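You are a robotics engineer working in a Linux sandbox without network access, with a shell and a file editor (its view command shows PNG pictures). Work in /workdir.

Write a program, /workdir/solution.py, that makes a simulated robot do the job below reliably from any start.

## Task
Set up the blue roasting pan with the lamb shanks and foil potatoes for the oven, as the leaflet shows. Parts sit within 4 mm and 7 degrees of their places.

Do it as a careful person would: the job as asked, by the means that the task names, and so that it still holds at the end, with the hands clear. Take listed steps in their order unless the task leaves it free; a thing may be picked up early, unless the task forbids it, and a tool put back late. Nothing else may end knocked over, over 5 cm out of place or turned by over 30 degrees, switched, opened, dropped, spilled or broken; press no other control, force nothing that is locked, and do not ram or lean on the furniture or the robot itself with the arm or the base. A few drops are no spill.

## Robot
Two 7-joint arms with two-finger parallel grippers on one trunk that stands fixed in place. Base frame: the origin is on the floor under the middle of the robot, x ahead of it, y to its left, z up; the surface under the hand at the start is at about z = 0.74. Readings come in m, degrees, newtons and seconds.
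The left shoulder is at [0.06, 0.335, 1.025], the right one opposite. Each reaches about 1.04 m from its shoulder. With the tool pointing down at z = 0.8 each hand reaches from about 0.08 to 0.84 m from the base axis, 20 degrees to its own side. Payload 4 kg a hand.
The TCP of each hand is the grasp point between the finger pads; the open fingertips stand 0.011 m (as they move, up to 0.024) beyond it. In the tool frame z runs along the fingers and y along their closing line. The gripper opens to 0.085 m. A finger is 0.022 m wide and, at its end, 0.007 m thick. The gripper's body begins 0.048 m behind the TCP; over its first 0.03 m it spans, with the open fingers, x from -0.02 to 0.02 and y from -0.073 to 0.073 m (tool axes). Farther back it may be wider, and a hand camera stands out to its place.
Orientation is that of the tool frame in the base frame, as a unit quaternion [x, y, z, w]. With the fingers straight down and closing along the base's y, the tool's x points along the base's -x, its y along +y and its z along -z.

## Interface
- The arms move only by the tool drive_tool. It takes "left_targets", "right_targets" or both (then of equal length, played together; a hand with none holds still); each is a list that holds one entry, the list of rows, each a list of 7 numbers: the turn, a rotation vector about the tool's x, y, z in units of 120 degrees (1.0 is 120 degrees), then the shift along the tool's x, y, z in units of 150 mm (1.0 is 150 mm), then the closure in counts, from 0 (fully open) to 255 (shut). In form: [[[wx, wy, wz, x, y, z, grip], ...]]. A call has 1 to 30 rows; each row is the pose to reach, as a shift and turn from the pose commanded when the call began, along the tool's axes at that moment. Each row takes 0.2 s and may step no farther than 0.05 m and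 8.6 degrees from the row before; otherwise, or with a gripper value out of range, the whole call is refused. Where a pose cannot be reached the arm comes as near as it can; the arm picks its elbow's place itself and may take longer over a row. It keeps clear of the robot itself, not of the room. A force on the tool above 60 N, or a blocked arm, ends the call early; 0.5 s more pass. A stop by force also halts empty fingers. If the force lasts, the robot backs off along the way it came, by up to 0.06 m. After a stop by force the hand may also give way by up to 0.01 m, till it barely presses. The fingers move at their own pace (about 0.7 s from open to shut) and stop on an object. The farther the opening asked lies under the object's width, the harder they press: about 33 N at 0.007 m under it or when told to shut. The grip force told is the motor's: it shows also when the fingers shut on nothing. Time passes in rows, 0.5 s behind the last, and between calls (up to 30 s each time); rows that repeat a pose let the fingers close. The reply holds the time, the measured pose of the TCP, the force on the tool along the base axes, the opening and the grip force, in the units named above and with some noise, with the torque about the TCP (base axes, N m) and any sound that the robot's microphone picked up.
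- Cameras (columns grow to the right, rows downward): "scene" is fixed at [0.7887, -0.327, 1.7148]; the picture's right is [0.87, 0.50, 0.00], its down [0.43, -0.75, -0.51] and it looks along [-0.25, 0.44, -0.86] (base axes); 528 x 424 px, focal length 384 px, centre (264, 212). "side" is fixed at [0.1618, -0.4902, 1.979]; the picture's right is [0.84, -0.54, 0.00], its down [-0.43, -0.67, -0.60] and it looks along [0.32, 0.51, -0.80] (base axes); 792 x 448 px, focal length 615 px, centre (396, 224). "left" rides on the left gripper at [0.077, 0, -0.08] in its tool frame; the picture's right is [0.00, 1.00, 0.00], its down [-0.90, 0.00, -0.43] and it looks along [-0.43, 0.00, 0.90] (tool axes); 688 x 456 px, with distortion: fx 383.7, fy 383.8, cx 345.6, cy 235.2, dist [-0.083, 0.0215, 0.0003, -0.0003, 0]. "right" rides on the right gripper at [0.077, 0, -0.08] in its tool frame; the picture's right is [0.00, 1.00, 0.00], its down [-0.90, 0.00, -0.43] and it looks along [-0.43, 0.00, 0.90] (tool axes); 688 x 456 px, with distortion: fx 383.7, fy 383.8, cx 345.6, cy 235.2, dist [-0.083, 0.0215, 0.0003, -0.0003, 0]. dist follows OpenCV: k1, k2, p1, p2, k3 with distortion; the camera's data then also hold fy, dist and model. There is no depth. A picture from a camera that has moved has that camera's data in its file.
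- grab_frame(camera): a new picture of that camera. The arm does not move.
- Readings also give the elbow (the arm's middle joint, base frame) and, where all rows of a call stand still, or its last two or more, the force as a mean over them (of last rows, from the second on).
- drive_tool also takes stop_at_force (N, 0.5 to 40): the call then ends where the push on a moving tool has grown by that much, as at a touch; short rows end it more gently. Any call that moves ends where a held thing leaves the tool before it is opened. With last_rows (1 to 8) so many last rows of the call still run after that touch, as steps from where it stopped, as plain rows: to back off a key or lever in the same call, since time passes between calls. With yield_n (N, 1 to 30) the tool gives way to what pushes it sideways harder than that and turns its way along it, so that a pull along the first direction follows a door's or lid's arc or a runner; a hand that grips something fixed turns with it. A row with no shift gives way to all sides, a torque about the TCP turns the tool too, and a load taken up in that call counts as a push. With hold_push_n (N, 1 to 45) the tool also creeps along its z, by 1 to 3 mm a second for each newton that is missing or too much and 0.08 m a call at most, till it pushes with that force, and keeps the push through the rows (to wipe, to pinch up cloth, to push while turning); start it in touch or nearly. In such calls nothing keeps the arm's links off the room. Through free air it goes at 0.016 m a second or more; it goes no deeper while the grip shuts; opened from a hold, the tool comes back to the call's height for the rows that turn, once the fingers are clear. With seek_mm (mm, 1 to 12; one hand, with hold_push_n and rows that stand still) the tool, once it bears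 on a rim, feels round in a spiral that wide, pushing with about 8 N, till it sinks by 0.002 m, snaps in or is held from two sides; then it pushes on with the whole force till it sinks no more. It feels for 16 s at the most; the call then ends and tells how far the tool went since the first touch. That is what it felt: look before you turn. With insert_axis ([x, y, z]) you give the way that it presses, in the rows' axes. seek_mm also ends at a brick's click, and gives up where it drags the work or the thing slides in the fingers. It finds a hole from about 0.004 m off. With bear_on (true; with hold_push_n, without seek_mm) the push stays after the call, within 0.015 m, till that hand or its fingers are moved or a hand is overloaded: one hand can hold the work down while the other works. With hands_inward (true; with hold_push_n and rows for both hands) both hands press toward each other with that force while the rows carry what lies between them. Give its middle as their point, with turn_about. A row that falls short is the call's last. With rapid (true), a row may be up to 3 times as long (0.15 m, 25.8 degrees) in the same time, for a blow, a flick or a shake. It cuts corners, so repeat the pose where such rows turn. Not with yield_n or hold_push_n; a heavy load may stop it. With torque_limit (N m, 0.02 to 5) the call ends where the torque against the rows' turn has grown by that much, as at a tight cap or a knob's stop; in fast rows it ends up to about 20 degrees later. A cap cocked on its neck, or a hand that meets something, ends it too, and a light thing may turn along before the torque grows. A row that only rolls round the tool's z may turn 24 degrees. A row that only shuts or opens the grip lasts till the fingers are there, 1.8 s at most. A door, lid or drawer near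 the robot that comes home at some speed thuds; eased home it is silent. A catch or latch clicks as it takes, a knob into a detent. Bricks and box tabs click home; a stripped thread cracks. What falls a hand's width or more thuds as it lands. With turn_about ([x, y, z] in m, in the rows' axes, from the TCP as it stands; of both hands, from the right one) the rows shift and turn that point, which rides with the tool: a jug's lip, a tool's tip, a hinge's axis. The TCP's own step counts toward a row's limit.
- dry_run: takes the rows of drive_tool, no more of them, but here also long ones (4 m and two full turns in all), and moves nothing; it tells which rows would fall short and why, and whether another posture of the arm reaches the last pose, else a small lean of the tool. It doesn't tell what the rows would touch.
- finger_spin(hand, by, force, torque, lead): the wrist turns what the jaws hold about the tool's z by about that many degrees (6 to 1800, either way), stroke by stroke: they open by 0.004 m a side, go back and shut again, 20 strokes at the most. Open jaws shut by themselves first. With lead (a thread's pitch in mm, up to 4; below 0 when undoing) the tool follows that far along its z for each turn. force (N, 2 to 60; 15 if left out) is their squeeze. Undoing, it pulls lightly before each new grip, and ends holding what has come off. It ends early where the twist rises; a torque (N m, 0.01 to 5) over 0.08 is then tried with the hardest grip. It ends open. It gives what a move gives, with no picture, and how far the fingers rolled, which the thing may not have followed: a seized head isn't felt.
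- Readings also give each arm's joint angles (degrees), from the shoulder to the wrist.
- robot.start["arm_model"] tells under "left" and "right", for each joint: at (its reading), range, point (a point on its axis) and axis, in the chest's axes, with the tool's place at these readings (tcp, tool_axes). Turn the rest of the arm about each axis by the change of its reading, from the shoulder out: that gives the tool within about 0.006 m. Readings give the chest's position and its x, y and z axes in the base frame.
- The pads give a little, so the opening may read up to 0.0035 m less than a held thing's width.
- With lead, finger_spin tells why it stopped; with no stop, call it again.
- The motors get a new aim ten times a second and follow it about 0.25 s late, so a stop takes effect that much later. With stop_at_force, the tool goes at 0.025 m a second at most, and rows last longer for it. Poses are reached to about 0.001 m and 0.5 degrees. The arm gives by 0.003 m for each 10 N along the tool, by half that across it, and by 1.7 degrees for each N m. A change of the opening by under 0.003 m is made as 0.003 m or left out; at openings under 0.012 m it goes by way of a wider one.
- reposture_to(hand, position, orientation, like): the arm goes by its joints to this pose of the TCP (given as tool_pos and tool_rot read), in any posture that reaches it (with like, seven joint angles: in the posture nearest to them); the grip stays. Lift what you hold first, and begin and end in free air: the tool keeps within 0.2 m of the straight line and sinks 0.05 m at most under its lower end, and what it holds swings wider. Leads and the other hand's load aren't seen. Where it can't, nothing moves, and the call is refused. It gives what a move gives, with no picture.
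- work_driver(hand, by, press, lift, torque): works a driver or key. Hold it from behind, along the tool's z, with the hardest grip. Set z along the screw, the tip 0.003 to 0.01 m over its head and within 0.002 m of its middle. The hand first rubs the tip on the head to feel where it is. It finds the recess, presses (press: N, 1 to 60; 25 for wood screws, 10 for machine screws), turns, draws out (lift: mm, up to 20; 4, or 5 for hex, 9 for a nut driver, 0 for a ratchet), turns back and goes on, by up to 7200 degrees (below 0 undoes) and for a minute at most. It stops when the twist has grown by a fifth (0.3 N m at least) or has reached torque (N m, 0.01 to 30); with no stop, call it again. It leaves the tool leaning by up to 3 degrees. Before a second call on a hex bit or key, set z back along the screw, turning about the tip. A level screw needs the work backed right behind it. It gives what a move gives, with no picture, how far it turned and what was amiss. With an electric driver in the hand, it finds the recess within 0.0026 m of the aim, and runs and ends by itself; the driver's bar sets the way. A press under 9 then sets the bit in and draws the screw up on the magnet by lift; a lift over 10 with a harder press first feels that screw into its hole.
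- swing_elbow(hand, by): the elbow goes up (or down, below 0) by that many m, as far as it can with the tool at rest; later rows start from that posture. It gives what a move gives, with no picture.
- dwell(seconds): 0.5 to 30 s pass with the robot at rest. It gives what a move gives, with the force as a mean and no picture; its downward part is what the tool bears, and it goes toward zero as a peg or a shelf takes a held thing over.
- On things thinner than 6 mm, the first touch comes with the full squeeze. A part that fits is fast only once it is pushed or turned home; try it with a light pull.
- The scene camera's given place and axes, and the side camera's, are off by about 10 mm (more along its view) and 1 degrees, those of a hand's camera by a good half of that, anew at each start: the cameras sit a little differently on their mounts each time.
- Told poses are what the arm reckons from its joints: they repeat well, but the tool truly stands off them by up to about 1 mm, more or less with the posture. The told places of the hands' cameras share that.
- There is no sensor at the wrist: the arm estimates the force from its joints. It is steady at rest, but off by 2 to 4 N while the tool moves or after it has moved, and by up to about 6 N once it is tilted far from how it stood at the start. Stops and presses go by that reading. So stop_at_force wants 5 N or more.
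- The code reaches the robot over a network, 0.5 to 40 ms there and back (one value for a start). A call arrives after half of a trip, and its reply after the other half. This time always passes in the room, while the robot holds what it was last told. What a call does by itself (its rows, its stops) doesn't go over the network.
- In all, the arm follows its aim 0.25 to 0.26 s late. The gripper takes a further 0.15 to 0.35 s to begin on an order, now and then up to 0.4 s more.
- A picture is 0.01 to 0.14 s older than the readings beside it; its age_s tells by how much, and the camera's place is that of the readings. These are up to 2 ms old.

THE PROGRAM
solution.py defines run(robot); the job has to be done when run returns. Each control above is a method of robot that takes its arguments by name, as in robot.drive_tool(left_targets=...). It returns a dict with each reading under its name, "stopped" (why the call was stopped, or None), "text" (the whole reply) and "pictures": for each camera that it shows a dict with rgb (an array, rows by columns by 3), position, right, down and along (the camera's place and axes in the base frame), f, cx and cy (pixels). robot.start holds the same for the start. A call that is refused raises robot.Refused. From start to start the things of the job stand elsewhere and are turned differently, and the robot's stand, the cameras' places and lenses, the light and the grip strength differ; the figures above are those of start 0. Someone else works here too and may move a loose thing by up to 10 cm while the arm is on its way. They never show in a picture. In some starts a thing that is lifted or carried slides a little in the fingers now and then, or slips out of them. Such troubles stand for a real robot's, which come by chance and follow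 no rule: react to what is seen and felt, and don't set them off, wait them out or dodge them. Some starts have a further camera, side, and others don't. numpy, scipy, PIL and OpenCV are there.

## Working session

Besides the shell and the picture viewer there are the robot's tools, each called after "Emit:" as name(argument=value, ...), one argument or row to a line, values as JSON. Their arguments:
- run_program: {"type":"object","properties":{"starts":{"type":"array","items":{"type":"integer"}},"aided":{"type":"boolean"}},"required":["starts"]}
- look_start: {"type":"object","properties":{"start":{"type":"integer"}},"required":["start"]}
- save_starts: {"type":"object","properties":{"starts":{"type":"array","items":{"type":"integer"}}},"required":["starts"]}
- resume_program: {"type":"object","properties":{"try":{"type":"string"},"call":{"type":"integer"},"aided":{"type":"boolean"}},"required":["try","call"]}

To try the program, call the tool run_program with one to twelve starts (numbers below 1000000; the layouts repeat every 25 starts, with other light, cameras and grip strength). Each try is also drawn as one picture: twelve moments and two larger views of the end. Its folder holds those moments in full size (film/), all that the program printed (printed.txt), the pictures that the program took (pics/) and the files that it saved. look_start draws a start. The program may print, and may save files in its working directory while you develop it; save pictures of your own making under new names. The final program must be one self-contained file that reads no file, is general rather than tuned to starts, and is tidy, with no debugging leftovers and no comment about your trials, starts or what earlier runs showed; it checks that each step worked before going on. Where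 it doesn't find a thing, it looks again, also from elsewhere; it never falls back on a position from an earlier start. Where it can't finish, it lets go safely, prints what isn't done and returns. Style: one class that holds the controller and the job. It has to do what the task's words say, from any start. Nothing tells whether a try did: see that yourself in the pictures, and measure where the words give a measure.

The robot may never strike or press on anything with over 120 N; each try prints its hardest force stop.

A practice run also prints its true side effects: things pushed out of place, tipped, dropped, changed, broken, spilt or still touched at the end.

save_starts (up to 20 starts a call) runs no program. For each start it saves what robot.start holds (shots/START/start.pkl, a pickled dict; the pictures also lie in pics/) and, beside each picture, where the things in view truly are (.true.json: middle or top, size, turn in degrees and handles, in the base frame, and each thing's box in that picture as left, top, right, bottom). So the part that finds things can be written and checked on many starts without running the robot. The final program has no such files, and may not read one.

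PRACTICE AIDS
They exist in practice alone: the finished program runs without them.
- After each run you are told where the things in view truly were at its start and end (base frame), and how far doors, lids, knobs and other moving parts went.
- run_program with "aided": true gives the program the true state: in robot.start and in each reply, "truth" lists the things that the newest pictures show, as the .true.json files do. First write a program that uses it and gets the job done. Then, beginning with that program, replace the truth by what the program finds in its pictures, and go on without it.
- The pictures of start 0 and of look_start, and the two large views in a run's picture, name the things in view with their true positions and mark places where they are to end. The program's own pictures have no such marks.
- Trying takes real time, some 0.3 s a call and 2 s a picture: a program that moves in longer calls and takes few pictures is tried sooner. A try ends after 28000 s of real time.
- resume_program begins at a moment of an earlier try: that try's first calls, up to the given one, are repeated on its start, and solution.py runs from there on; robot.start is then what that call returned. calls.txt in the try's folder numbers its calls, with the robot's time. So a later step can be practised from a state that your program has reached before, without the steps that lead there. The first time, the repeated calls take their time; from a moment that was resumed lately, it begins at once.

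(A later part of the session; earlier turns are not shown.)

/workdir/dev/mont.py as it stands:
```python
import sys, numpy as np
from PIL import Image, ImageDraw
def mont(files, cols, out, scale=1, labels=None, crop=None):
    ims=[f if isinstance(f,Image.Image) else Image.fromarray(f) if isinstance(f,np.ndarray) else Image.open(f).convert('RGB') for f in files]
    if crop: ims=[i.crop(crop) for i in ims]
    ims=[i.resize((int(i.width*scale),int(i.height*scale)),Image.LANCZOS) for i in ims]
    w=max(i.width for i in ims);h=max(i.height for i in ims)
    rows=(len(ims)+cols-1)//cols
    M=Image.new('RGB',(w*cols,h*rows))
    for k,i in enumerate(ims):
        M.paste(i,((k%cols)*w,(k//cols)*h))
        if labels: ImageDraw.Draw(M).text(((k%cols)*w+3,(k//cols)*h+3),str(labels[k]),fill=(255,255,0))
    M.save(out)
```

Emit:
run_program(
  starts=[0],
  aided=true,
)

```text
start 0: the program ran to its end; ended at 113 s after 89 calls; force stops 0; side effects: none; picture: runs/004_start0/film.png
truly, at the start (base frame, m): pan divider middle [0.452, 0.362, 0.762], turned -118.0 degrees; bone rest middle [0.474, 0.587, 0.761], turned -55.0 degrees; potato rack middle [0.886, 0.007, 0.768], turned 72.0 degrees; lamb shank middle [0.714, 0.693, 0.779], turned 15.0 degrees; lamb shank middle [0.697, 0.565, 0.779], turned -2.0 degrees; foil-wrapped potato middle [0.457, 0.188, 0.764], turned -149.0 degrees; foil-wrapped potato middle [0.405, -0.036, 0.764], turned 85.0 degrees; foil-wrapped potato middle [0.699, 0.019, 0.764], turned -40.0 degrees; foil-wrapped potato middle [0.569, 0.072, 0.764], turned 139.0 degrees; red meat board middle [0.695, 0.611, 0.745], turned -89.0 degrees; blue roasting pan middle [0.68, 0.315, 0.766], turned -90.0 degrees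; flame ring middle [0.58, -0.22, 0.746], turned -90.0 degrees; leaflet middle [0.935, 0.35, 0.873], turned -92.0 degrees
truly, at the end (base frame, m): pan divider middle [0.452, 0.362, 0.762], turned -118.0 degrees; bone rest middle [0.474, 0.587, 0.761], turned -55.0 degrees; potato rack middle [0.886, 0.007, 0.768], turned 72.0 degrees; lamb shank middle [0.714, 0.693, 0.779], turned 15.0 degrees; lamb shank middle [0.697, 0.565, 0.779], turned -2.0 degrees; foil-wrapped potato middle [0.457, 0.188, 0.764], turned -149.0 degrees; foil-wrapped potato middle [0.405, -0.036, 0.764], turned 85.0 degrees; foil-wrapped potato middle [0.699, 0.019, 0.764], turned -40.0 degrees; foil-wrapped potato middle [0.569, 0.072, 0.764], turned 139.0 degrees; blue roasting pan middle [0.68, 0.315, 0.766], turned -90.0 degrees; flame ring middle [0.58, -0.22, 0.746], turned -90.0 degrees; spill dish middle [0.736, -0.213, 0.749], turned -90.0 degrees; gas knob middle [0.513, -0.31, 0.752], turned -90.0 degrees
F [2.2, -0.9, 0.8] J [44.0, 79.4, 39.2, 104.0, -26.1, -65.3, -34.5] el [0.3628, 0.047, 1.098] stopped in row 2 (left hand): the arm was blocked; the commanded pose is now the measured one []
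time_s: 83.4
left_tool_pos: [0.7798, 0.2031, 0.822]
left_tool_rot: [0.736, 0.001, 0.677, 0.002]
left_force: [2.2, -0.9, 0.8]
left_wrist_torque: [-0.35, 0.1, 0.37]
left_opening: 0.0851
left_finger_force: 0.1
left_joint angles: [44.0, 79.4, 39.2, 104.0, -26.1, -65.3, -34.5]
left_elbow: [0.3628, 0.047, 1.098]
right_tool_pos: [0.4, -0.35, 1.0499]
right_tool_rot: [1.0, 0.001, -0.001, 0.002]
right_force: [0.9, 0.9, 0.0]
right_wrist_torque: [-0.27, 0.11, 0.01]
right_opening: 0.0851
right_finger_force: 0.0
right_joint angles: [-2.6, 5.2, 0.8, 100.4, 0.1, 74.5, 3.6]
right_elbow: [0.098, -0.3369, 1.444]
left joints allow a turn about the tool's z of: [170.0, -270.0]
the left wrist leant on something, up to 43 N
chest position: [-0.0001, -0.0, 1.0249]
chest axes: [[1.0, 0.0, 0.0], [0.0, 1.0, 0.0], [0.0, 0.0, 1.0]]
stops so far: 1
stopped in row 2 (left hand): the arm was blocked; the commanded pose is now the measured one
left go [0.6  0.25 1.  ] err [-0.7  0.3  1.2] F [0.5, -1.8, 0.8] J [12.8, 16.6, 1.5, 104.0, 10.8, 30.0, -19.2] el [0.1781, 0.309, 1.4281] None []
left go [0.55 0.1  0.9 ] err [-0.8  0.2  0.4] F [-1.1, -0.2, 0.0] J [35.7, 38.9, 18.6, 79.5, -12.6, 63.6, -105.4] el [0.2789, 0.1791, 1.3509] None []
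repo right [ -3.  34.  -0.  92. -72.  81. 125.] 2.2473876566261383e-16
  -> [-4.6, 34.0, -3.0, 91.8, -70.9, 79.0, 124.0] [0.5502, -0.0613, 1.0836] 95.5 None
left go [0.55 0.1  0.9 ] err [-0.3 -0.3  0.2] F [-1.9, -0.5, 0.9] J [35.6, 39.0, 18.4, 79.4, -12.7, 63.6, -105.2] el [0.28, 0.1801, 1.3498] None []
0 0.0851
left go [0.55 0.1  0.9 ] err [-0.3 -0.3  0.2] F [-1.9, -0.5, 1.0] J [35.6, 39.0, 18.4, 79.4, -12.7, 63.6, -105.2] el [0.28, 0.1801, 1.3498] None []
50 0.0685
left go [0.55 0.1  0.9 ] err [-0.3 -0.3  0.2] F [-1.8, -0.6, 1.1] J [35.6, 39.0, 18.4, 79.4, -12.7, 63.6, -105.2] el [0.28, 0.1801, 1.3498] None []
90 0.055
left go [0.55 0.1  0.9 ] err [-0.3 -0.3  0.2] F [-2.0, -0.5, 0.9] J [35.6, 39.0, 18.4, 79.4, -12.7, 63.6, -105.2] el [0.28, 0.1801, 1.3498] None []
160 0.0314
left go [0.55 0.1  0.9 ] err [-0.3 -0.3  0.2] F [-2.0, -0.4, 0.9] J [35.6, 39.0, 18.4, 79.4, -12.7, 63.6, -105.2] el [0.28, 0.1801, 1.3498] None []
255 0.0
left go [0.55 0.1  0.9 ] err [ 0.  -0.3  0.2] F [0.1, -0.3, 0.5] J [22.7, 38.8, -4.2, 78.5, 3.0, 63.0, -27.2] el [0.3049, 0.233, 1.353] None []
```

```bash
cd /workdir; grep -E "^left go|leant|reach" runs/004_start0/printed.txt | cut -c1-150 | awk '{print}' | sed -n 1,34p | cut -c9-; python3 -c "
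import sys; sys.path.insert(0,'dev')
from mont import *
d='runs/004_start0/'
n=['p0','p3','p7','p9','s0','s1','s3','w0','q0','q1','r0','r1']
mont([d+f'{k}.png' for k in n],3,'view/a.png',0.9,n)
n=['l0','l1','g0','g90','g255','gside']
mont([d+f'{k}.png' for k in n],3,'view/b.png',0.95,n)
"
```

```text
[0.6465 0.315  0.955 ] err [-0.4  0.1  0.5] F [1.0, -1.4, 1.7] J [1.0, 26.7, -1.2, 94.9, 2.8, 33.6, -4.2] el [0.2491, 0.3321, 1.4011] None []
[0.6821 0.315  0.8992] err [0.3 0.3 0.1] F [0.1, -0.4, -0.2] J [0.6, 42.5, -1.4, 72.3, 1.6, 55.4, -2.6] el [0.3442, 0.3321, 1.335] None []
[0.6393 0.2638 0.9467] err [ 0.3 -0.1  0.3] F [1.7, -2.9, 0.7] J [-5.3, 33.6, -21.0, 83.6, 18.6, 51.0, 59.0] el [0.289, 0.357, 1.3769] None []
[0.68   0.366  0.8606] err [ 0.1  0.  -0.1] F [-1.0, -2.7, 1.3] J [-13.2, 53.8, -22.6, 59.5, 18.9, 70.0, 82.6] el [0.388, 0.413, 1.2747] None 
[0.6808 0.315  0.9579] err [-0.2  0.1  1. ] F [0.1, 0.1, 1.6] J [0.2, 35.7, -2.0, 74.5, 1.8, 54.7, -2.5] el [0.306, 0.3352, 1.366] None []
[0.6393 0.3662 0.9467] err [-0.4 -0.3 -0.1] F [0.2, -1.6, 1.2] J [6.6, 31.5, 17.2, 85.7, -14.0, 49.5, -65.2] el [0.281, 0.31, 1.383] None []
[0.68   0.2926 0.8787] err [-0.1 -0.3  0.5] F [-1.4, -1.1, 2.3] J [12.2, 51.0, 19.8, 59.4, -15.6, 71.9, -84.6] el [0.3819, 0.266, 1.2881] None
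[0.5861 0.315  0.8335] err [0.4 0.2 0.3] F [0.9, -1.2, 1.6] J [-0.4, 42.0, -3.1, 86.4, 2.7, 51.8, -3.7] el [0.3411, 0.3369, 1.3382] None []
[0.7054 0.375  0.825 ] err [-0.1 -0.4 -0.6] F [-0.2, -1.1, 0.9] J [-8.2, 44.4, -5.0, 90.5, 3.1, 20.3, 2.9] el [0.3501, 0.3771, 1.3259] None []
[0.7358 0.3122 0.8352] err [-0.1 -0.2 -0.1] F [-0.5, 0.4, 0.4] J [4.1, 46.1, 4.2, 83.4, -5.0, 25.9, -17.9] el [0.363, 0.3129, 1.3159] None []
[0.6 0.5 1. ] err [-0.5  0.6 -0.6] F [0.7, -0.6, 1.0] J [-22.1, 30.5, -4.6, 75.1, -0.7, 65.1, 18.6] el [0.2549, 0.4149, 1.3882] None []
[0.6626 0.565  0.874 ] err [0.3 0.1 1. ] F [0.6, 0.1, 2.2] J [-32.8, 41.6, -10.6, 85.3, -7.2, 31.4, 31.9] el [0.2912, 0.4859, 1.34] None []
[0.6633 0.625  0.954 ] err [-0.2 -0.2  0.1] F [1.6, -0.7, -0.5] J [-38.1, 39.8, -11.2, 72.3, -7.3, 47.1, 35.0] el [0.2683, 0.5, 1.349] None []
[0.6663 0.5826 0.8936] err [ 0.6 -0.1  0.3] F [0.2, 0.3, 0.2] J [-17.6, 45.3, 15.9, 69.7, -22.3, 54.4, -51.3] el [0.3448, 0.4261, 1.3187] None
[0.675  0.5268 0.8906] err [ 0.1 -0.1  0.1] F [1.7, -0.8, -0.3] J [10.6, 44.5, 30.8, 83.3, 3.4, 36.8, -53.8] el [0.3531, 0.281, 1.3231] None [
[0.5 0.5 1. ] err [0.2 0.  0.2] F [0.0, -0.8, 1.3] J [-24.8, 18.1, -1.3, 94.3, -4.1, 58.4, 25.7] el [0.176, 0.39, 1.4251] None []
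[0.4169 0.62   0.985 ] err [ 0.2  0.1 -0.2] F [0.7, -0.3, 0.0] J [-61.9, 14.7, -11.9, 107.8, -23.6, 44.0, 66.0] el [0.105, 0.425, 1.432] None 
[0.4865 0.5958 0.832 ] err [ 0.3 -0.6  0.6] F [-2.1, -1.1, 0.5] J [-26.3, 49.1, 12.0, 74.0, -9.4, 72.8, 4.2] el [0.3439, 0.476, 1.2991] None [
[0.4718 0.5902 0.8335] err [0.3 0.5 0.4] F [-1.1, 1.0, 0.3] J [-40.1, 38.6, -12.2, 94.9, 10.5, 47.6, 78.6] el [0.2561, 0.503, 1.3539] None []
[0.4599 0.3578 0.8606] err [-0.5 -1.1 -0.1] F [-0.6, -2.0, 1.5] J [-8.3, 26.7, -5.9, 110.8, 4.1, 42.6, 28.0] el [0.2462, 0.3621, 1.4011] None 
[0.4744 0.4041 0.8701] err [-0.4  0.3 -0.1] F [-0.4, -0.7, 0.0] J [-9.4, 34.3, 13.3, 96.8, -19.7, 62.8, -29.6] el [0.2941, 0.374, 1.372] None 
[0.4274 0.1702 0.839 ] err [-0.1  0.2  0.4] F [2.5, -1.4, 0.1] J [68.9, 30.9, 37.4, 125.7, 14.4, 19.5, -81.4] el [0.1449, 0.128, 1.3839] None 
[0.4717 0.1635 0.8414] err [ 0.6 -0.2  0.2] F [0.6, -1.0, -0.5] J [22.9, 44.1, -9.8, 85.3, 16.9, 70.1, 19.5] el [0.3311, 0.2211, 1.3281] None 
[0.4573 0.1882 0.8465] err [-0.2 -0.  -0.1] F [-0.8, -0.4, 0.3] J [26.3, 30.1, 9.3, 108.1, -6.6, 42.4, -44.5] el [0.2519, 0.2411, 1.388] None 
[0.6 0.1 1. ] err [-0.4 -0.4  0.8] F [-0.3, 0.1, 1.6] J [22.0, 26.5, -2.7, 84.1, 3.5, 49.6, -6.1] el [0.2361, 0.2651, 1.4019] None []
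[0.7902 0.0419 0.8786] err [-0.2  0.3 -0.2] F [1.2, -1.5, 0.4] J [25.5, 50.4, 5.8, 88.5, 5.0, -13.6, -9.7] el [0.355, 0.1949, 1.293] None []
[0.8314 0.0269 0.8286] err [ 0.2 -0.3 -0.4] F [1.8, -2.5, 2.0] J [22.3, 59.3, 0.8, 68.6, 7.0, 7.0, -8.7] el [0.3972, 0.198, 1.2399] None []
[0.8183 0.0226 0.8433] err [ 0.7 -0.2  0.7] F [-0.2, -1.5, 1.5] J [19.3, 57.1, -6.6, 70.9, 39.7, 8.9, 32.5] el [0.3949, 0.2191, 1.254] None []
[0.7961 0.0235 0.8477] err [-0.8 -0.7  0.6] F [-0.1, -1.0, 0.7] J [19.2, 54.5, -8.3, 76.4, 62.0, 8.6, 60.7] el [0.3848, 0.2228, 1.27] None []
[0.6 0.1 1. ] err [-0.6  0.1  0.1] F [1.0, -2.1, 0.1] J [19.8, 26.5, -5.6, 84.4, 5.1, 49.3, -7.4] el [0.2379, 0.2719, 1.4021] None []
[0.75 0.22 0.95] err [0.4 1.4 0.3] F [2.4, -0.9, 0.6] J [37.2, 40.4, 34.3, 108.2, 7.0, -22.0, -29.8] el [0.2829, 0.1691, 1.3429] None []
[0.7686 0.205  0.8077] err [ 1.5 -0.1  5.2] F [1.7, -0.9, 0.7] J [44.5, 81.3, 38.9, 104.8, -27.8, -67.6, -35.1] el [0.362, 0.043, 1.085] None 
 wrist leant on something, up to 14 N
[0.8112 0.205  0.7873] err [-31.4  -1.9  34.7] F [2.2, -0.9, 0.8] J [44.0, 79.4, 39.2, 104.0, -26.1, -65.3, -34.5] el [0.3628, 0.047, 1.098] s
```

View /workdir/view/a.png

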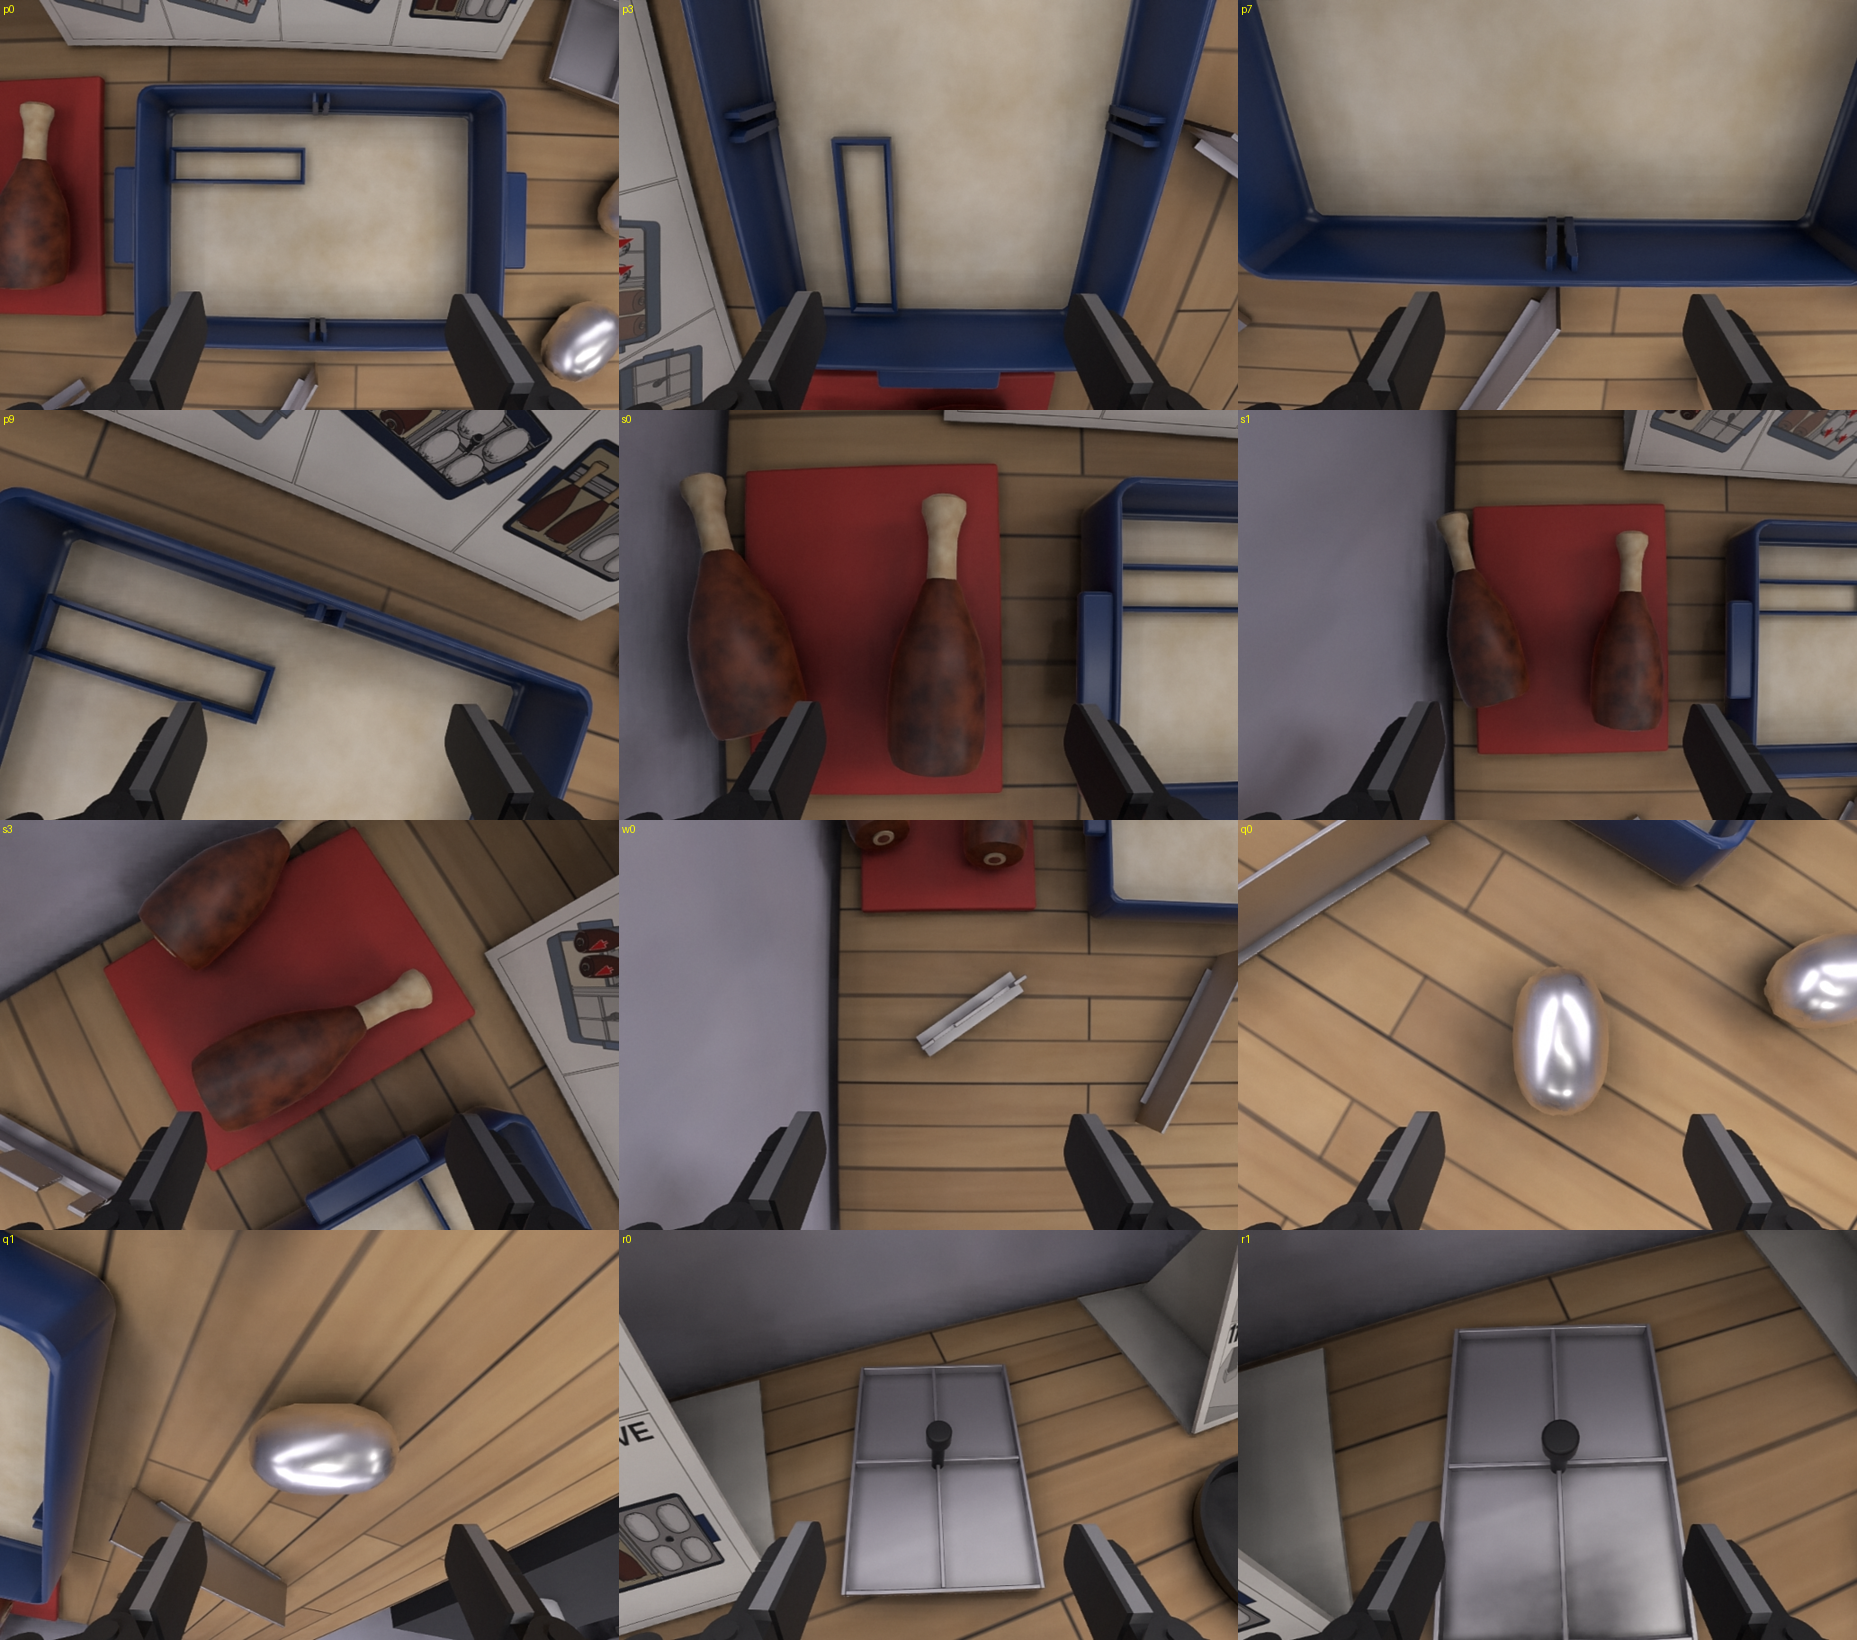

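View /workdir/view/b.png

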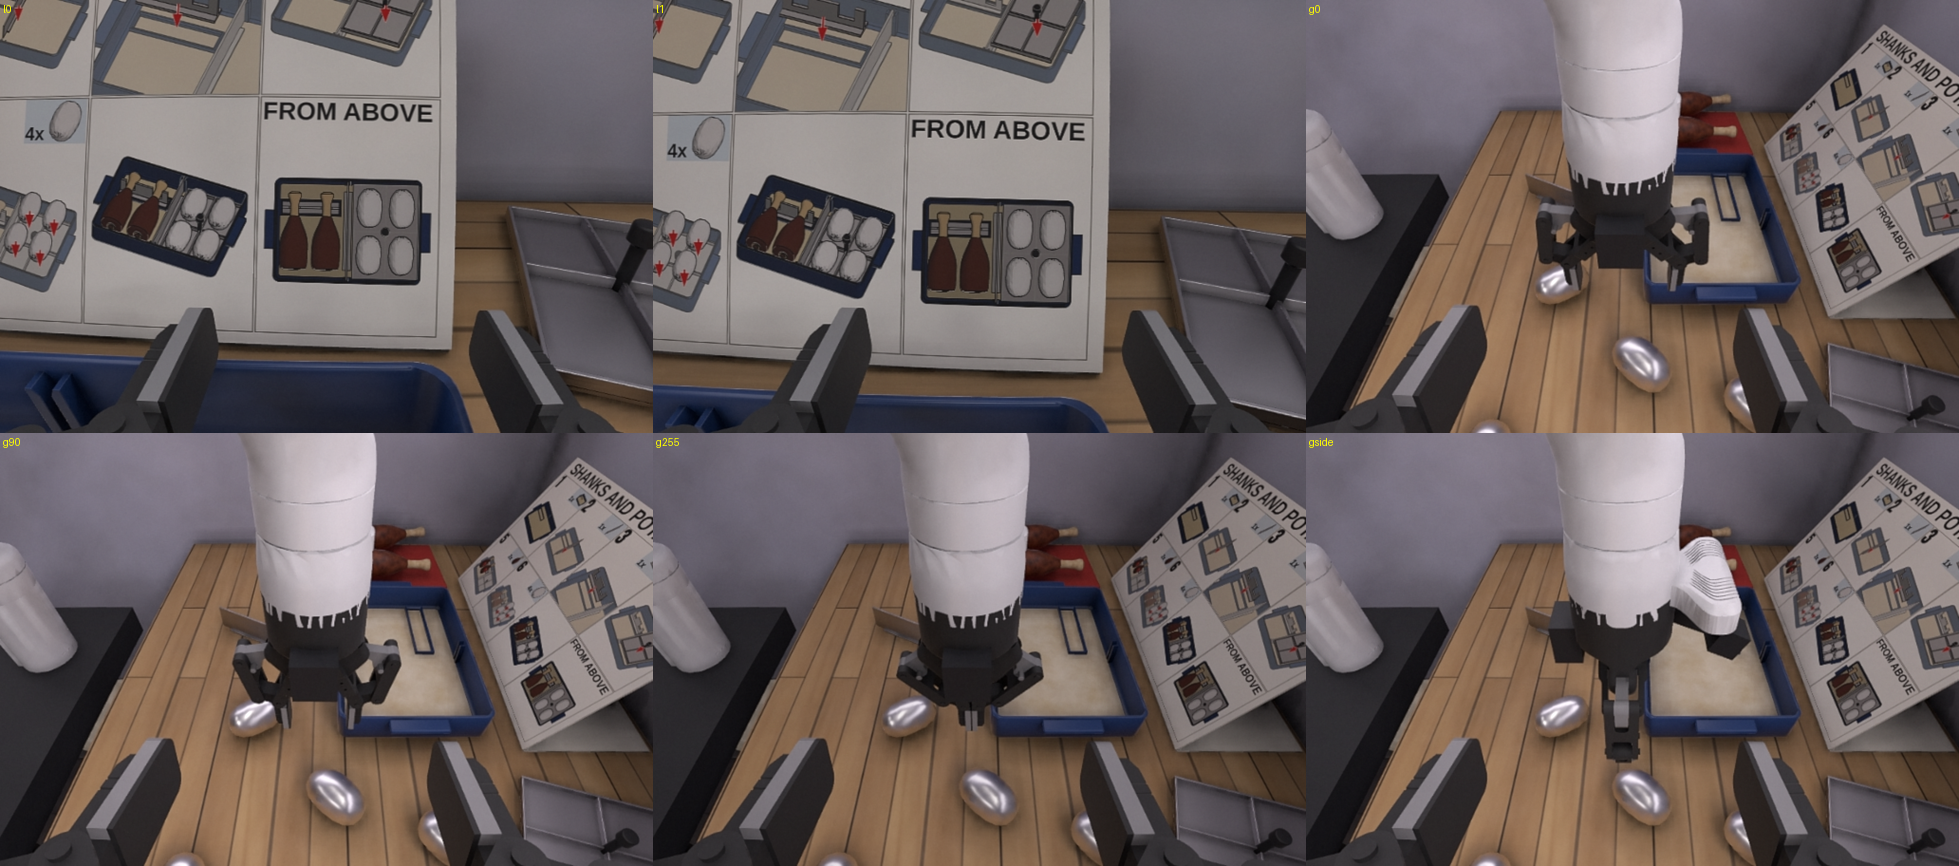

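```bash
cd /workdir; cat > dev/geo.py <<'E'
import numpy as np, pickle, cv2, glob
from scipy.spatial.transform import Rotation as Rot
np.set_printoptions(precision=4,suppress=True,linewidth=200)
def load(n):
    return pickle.load(open(glob.glob(f'/workdir/runs/00[34]_start0/{n}.pkl')[0],'rb'))
def pose(p,c=np.zeros(6)):
    R=Rot.from_matrix(np.array([p['right'],p['down'],p['along']]).T).as_matrix()
    return R@Rot.from_rotvec(c[3:6]).as_matrix(), np.array(p['position'])+R@c[:3]
def KD(p): return np.array([[p['f'],0,p['cx']],[0,p['fy'],p['cy']],[0,0,1]]),np.array(p['dist'],float)
def proj(p,X,c):
    R,t=pose(p,c); Y=(np.asarray(X,float).reshape(-1,3)-t)@R; x=Y[:,0]/Y[:,2]; y=Y[:,1]/Y[:,2]
    k1,k2,p1,p2,k3=p['dist']; r=x*x+y*y; g=1+k1*r+k2*r*r
    o=c[6:8] if len(c)>6 else (0,0)
    return np.c_[p['f']*(x*g+2*p1*x*y+p2*(r+2*x*x))+p['cx']+o[0],p['fy']*(y*g+p1*(r+2*y*y)+2*p2*x*y)+p['cy']+o[1]]
def rays(p,uv,c):
    K,D=KD(p); R,t=pose(p,c)
    n=cv2.undistortPointsIter(np.array(uv,float).reshape(-1,1,2),K,D,None,None,(3,30,1e-9)).reshape(-1,2)
    d=np.c_[n,np.ones(len(n))]@R.T; return t,d/np.linalg.norm(d,axis=1)[:,None]
def plane(p,c,O,U,V,w,h,res):
    u,v=np.meshgrid((np.arange(w)-w/2)*res,(np.arange(h)-h/2)*res)
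    X=np.array(O)+u.reshape(-1,1)*np.array(U)+v.reshape(-1,1)*np.array(V)
    q=proj(p,X,c).reshape(h,w,2).astype(np.float32)
    return cv2.remap(p['rgb'],q[...,0],q[...,1],cv2.INTER_CUBIC)
def grid(im,res,step=0.01,gain=1.0):
    im=np.clip(im.astype(float)*gain,0,255).astype(np.uint8); h,w=im.shape[:2]; o=im.copy()
    for k in range(-60,61):
        x=int(round(w/2+k*step/res)); y=int(round(h/2+k*step/res))
        if 0<=x<w: cv2.line(o,(x,0),(x,h),(0,255,0),1); cv2.putText(im,str(int(round(k*step*1000))),(x+2,12),0,0.4,(255,255,0),1)
        if 0<=y<h: cv2.line(o,(0,y),(w,y),(0,255,0),1); cv2.putText(im,str(int(round(k*step*1000))),(2,y-2),0,0.4,(255,255,0),1)
    m=(o[...,1]==255)&(o[...,0]==0); im[m]=(0.65*im[m]+0.35*o[m]).astype(np.uint8); return im
E
cat > dev/ba.py <<'E'
from geo import *
from scipy.optimize import least_squares
import os,itertools
names=[os.path.basename(f)[:-4] for f in sorted(glob.glob('/workdir/runs/00[34]_start0/*.pkl'))]
names=[n for n in names if not n.startswith(('g','lg','rack'))]
V={n:load(n) for n in names}
sift=cv2.SIFT_create(contrastThreshold=0.012)
mask=np.full((456,688),255,np.uint8); mask[315:,:240]=0; mask[315:,485:]=0
F={n:sift.detectAndCompute(cv2.cvtColor(V[n]['rgb'],cv2.COLOR_RGB2GRAY),mask) for n in names}
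M=[]
def resid(a,b,ua,ub,c):
    ta,da=rays(V[a],ua,c); tb,db=rays(V[b],ub,c)
    n=np.cross(da,db); nn=np.linalg.norm(n,axis=1); 
    s=np.einsum('ij,ij->i',np.cross(tb-ta,db),n)/nn**2
    return (n@(tb-ta))/nn, ta+da*s[:,None], nn, s
for a,b in itertools.combinations(names,2):
    if np.linalg.norm(np.array(V[a]['position'])-V[b]['position'])<0.03: continue
    m=cv2.BFMatcher().knnMatch(F[a][1],F[b][1],2); m=[x for x,y in m if x.distance<0.65*y.distance]
    if len(m)<6: continue
    ua=np.array([F[a][0][x.queryIdx].pt for x in m]); ub=np.array([F[b][0][x.trainIdx].pt for x in m])
    r,X,nn,s=resid(a,b,ua,ub,np.zeros(6)); ok=(abs(r)<0.015)&(X[:,2]>0.72)&(X[:,2]<1.0)&(s>0.08)&(nn>0.12)
    if ok.sum()>=6: M.append((a,b,ua[ok][:40],ub[ok][:40]))
print(len(M),sum(len(m[2]) for m in M))
f=lambda c: np.concatenate([resid(*m,c)[0] for m in M])*1000
c=np.zeros(6)
for sc in (3,1,0.3): c=least_squares(f,c,loss='cauchy',f_scale=sc,x_scale=0.01).x; print(c[:3]*1000,np.degrees(c[3:]),np.median(abs(f(c))))
Z=np.concatenate([resid(*m,c)[1][abs(resid(*m,c)[0])<0.0005,2] for m in M]); h,e=np.histogram(Z,np.arange(0.73,0.76,0.001)); print(list(zip(e.round(3),h)))
np.save('/workdir/dev/c0.npy',c)
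E
cd dev; time python3 ba.py
```

```text
181 3741
[-4.8737 -4.7609 -3.5881] [ 0.1377 -0.4073 -0.5526] 0.2765507720508753
[-4.985  -4.7494 -3.6496] [ 0.1426 -0.3894 -0.5471] 0.2687605110384982
[-4.9892 -4.7242 -3.6778] [ 0.1444 -0.3886 -0.5363] 0.26801260672001564
[(np.float64(0.73), np.int64(0)), (np.float64(0.731), np.int64(0)), (np.float64(0.732), np.int64(1)), (np.float64(0.733), np.int64(1)), (np.float64(0.734), np.int64(1)), (np.float64(0.735), np.int64(3)), (np.float64(0.736), np.int64(5)), (np.float64(0.737), np.int64(13)), (np.float64(0.738), np.int64(36)), (np.float64(0.739), np.int64(95)), (np.float64(0.74), np.int64(43)), (np.float64(0.741), np.int64(18)), (np.float64(0.742), np.int64(17)), (np.float64(0.743), np.int64(21)), (np.float64(0.744), np.int64(20)), (np.float64(0.745), np.int64(12)), (np.float64(0.746), np.int64(18)), (np.float64(0.747), np.int64(21)), (np.float64(0.748), np.int64(10)), (np.float64(0.749), np.int64(13)), (np.float64(0.75), np.int64(10)), (np.float64(0.751), np.int64(12)), (np.float64(0.752), np.int64(7)), (np.float64(0.753), np.int64(5)), (np.float64(0.754), np.int64(1)), (np.float64(0.755), np.int64(0)), (np.float64(0.756), np.int64(0)), (np.float64(0.757), np.int64(1)), (np.float64(0.758), np.int64(1)), (np.float64(0.759), np.int64(0))]
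real	0m10.451s
user	0m12.677s
sys	0m0.703s
```

```bash
cd /workdir/dev; cat > m1.py <<'E'
from geo import *
from mont import *
c=np.load('c0.npy')
Z=[0,0,1];X=[1,0,0];Y=[0,1,0]
ims=[];r=0.0002
# horizontal = -y (so +y left), vertical down = -x
def top(n,O,w,h,res=r,g=1.3): return grid(plane(load(n),c,O,[0,-1,0],[-1,0,0],w,h,res),res,gain=g)
a=top('p0',[0.68,0.315,0.744],1900,1200)
mont([a],1,'../view/a.png')
# side planes
ims=[]
def side(n,O,yaw,w,h,res,g=1.3):
    u=[np.cos(np.radians(yaw)),np.sin(np.radians(yaw)),0]
    return grid(plane(load(n),c,O,u,[0,0,-1],w,h,res),res,gain=g)
def topy(n,O,yaw,w,h,res,g=1.3):
    u=np.array([np.cos(np.radians(yaw)),np.sin(np.radians(yaw)),0])
    return grid(plane(load(n),c,O,u,np.cross(u,[0,0,1]),w,h,res),res,gain=g)
ims=[side('rest_0',[0.474,0.587,0.74],-55,950,600,0.00015),topy('rest_2',[0.474,0.587,0.743],-55,950,600,0.00015),
side('p7',[0.68-0.103+0.006,0.315,0.77],90,950,600,0.0001,2.5),side('p3',[0.68+0.09,0.315,0.77],0,950,600,0.0001,2.5)]
mont(ims,2,'../view/b.png')
E
python3 m1.py
```

```text
(no output)
```

View /workdir/view/a.png

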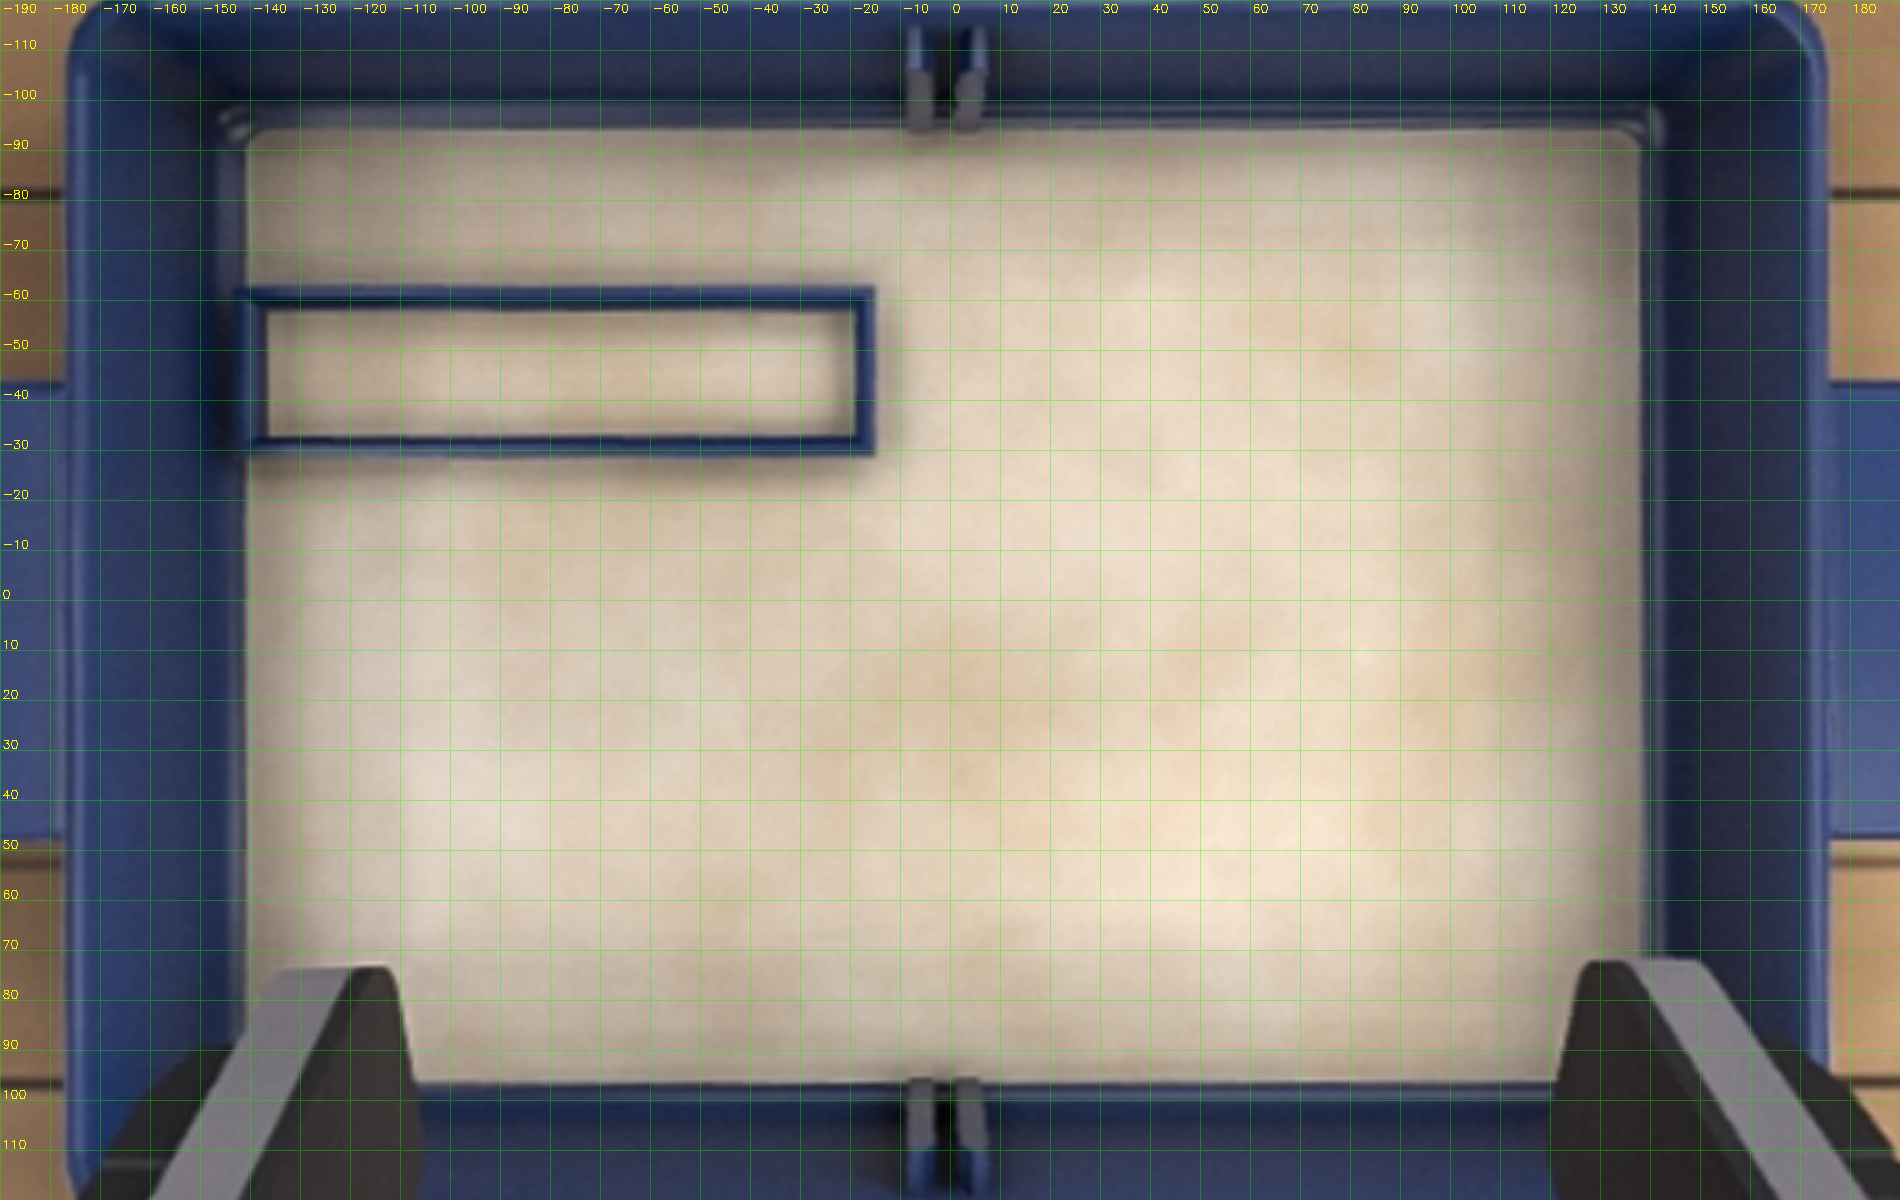

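View /workdir/view/b.png

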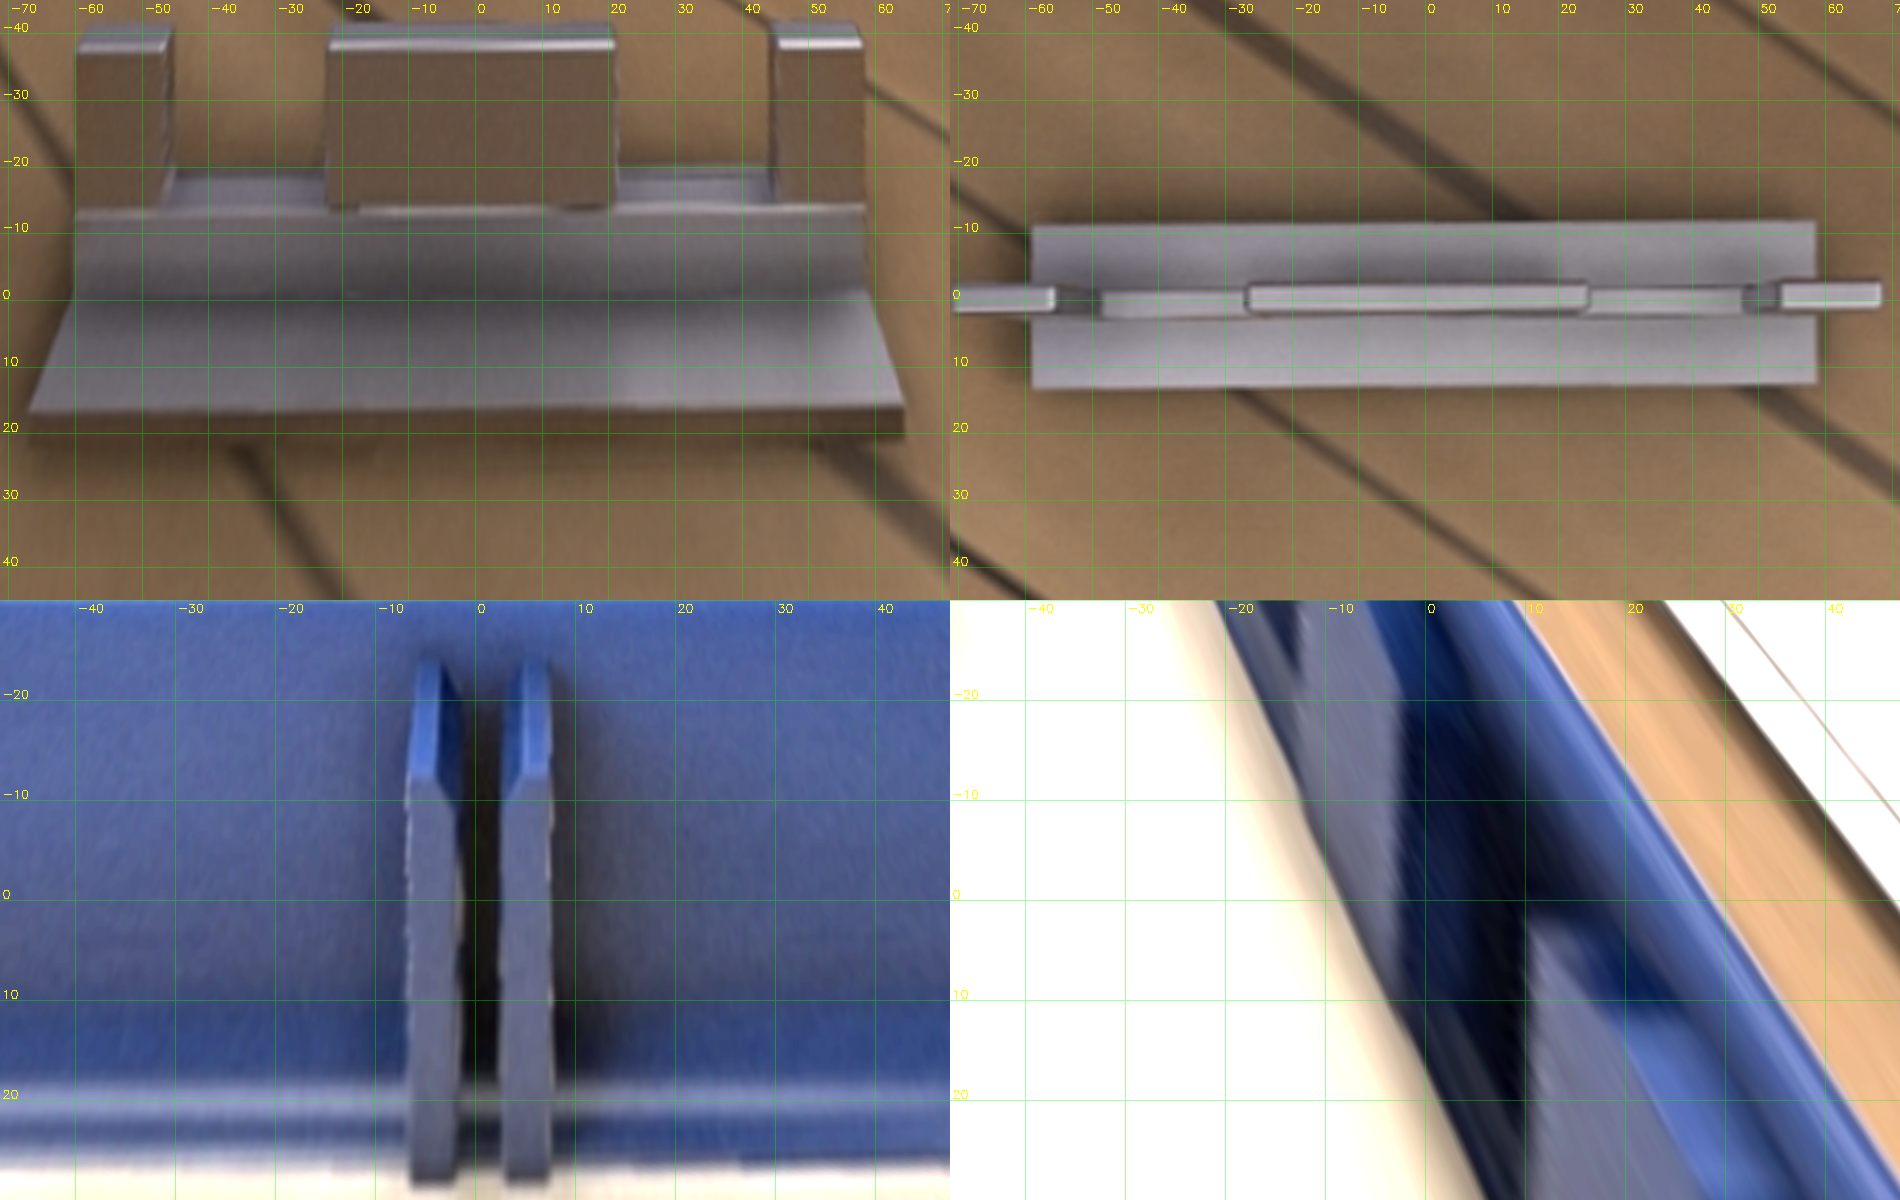

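```bash
cd /workdir/dev; cat > m2.py <<'E'
from geo import *
from mont import *
c=np.load('c0.npy')
# leaflet plane from SIFT-free guess, then ECC-free: rectify by pan rim corners
p=load('l1'); K,D=KD(p)
und=cv2.undistort(p['rgb'],K,D)
S=8
x0,y0=265,195
crop=cv2.resize(und[y0:y0+140,x0:x0+200],None,fx=S,fy=S,interpolation=cv2.INTER_CUBIC).astype(float)
g=crop.mean(2)
def edge(pts0,d,n=60):
    out=[]
    for q in pts0:
        pr=np.array([g[int(q[1]+d[1]*k),int(q[0]+d[0]*k)] for k in range(n*2)])
        lo=pr.min(); hi=pr[:8].mean(); k=np.argmax(pr<(lo+hi)/2); out.append([q[0]+d[0]*k,q[1]+d[1]*k])
    v=cv2.fitLine(np.float32(out),cv2.DIST_HUBER,0,.01,.01).ravel(); return np.cross([v[2],v[3],1],[v[2]+v[0],v[3]+v[1],1])
T=edge([(x,40) for x in range(300,1300,20)],(0,1)); B=edge([(x,1090) for x in range(300,1300,20)],(0,-1))
ys=list(range(220,340,10))+list(range(780,900,10))
L=edge([(70,y) for y in ys],(1,0)); R=edge([(1500,y) for y in ys],(-1,0))
C=[np.cross(a,b) for a,b in((T,L),(T,R),(B,R),(B,L))]; C=np.float32([v[:2]/v[2] for v in C]); print(C)
res=0.0002;w,h=1900,1200
dst=np.float32([[w/2+sx*0.148/res,h/2+sy*0.107/res] for sx,sy in((-1,-1),(1,-1),(1,1),(-1,1))])
o=cv2.warpPerspective(crop,cv2.getPerspectiveTransform(C,dst),(w,h),flags=cv2.INTER_CUBIC)
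mont([grid(255*(np.clip(o,0,255)/190)**0.8,res)],1,'../view/a.png')
def side(n,O,yaw,w,h,res,g=1.3):
    u=[np.cos(np.radians(yaw)),np.sin(np.radians(yaw)),0]
    return grid(plane(load(n),c,O,u,[0,0,-1],w,h,res),res,gain=g)
def topy(n,O,yaw,w,h,res,g=1.3):
    u=np.array([np.cos(np.radians(yaw)),np.sin(np.radians(yaw)),0])
    return grid(plane(load(n),c,O,u,np.cross(u,[0,0,1]),w,h,res),res,gain=g)
ims=[topy('s0',[0.697,0.565,0.779],-2,950,500,0.0002,1.6),topy('q0',[0.457,0.188,0.764],31,950,500,0.00015,1.1),
topy('r1',[0.886,0.007,0.752],-18,950,700,0.00023)[100:600],side('d1',[0.452,0.362,0.76],-28,950,500,0.00024)]
mont(ims,2,'../view/b.png')
E
python3 m2.py
```

```text
[[ 156.3469  100.5442]
 [1430.8374  130.502 ]
 [1407.9094 1042.0013]
 [ 132.6984 1000.26  ]]
```

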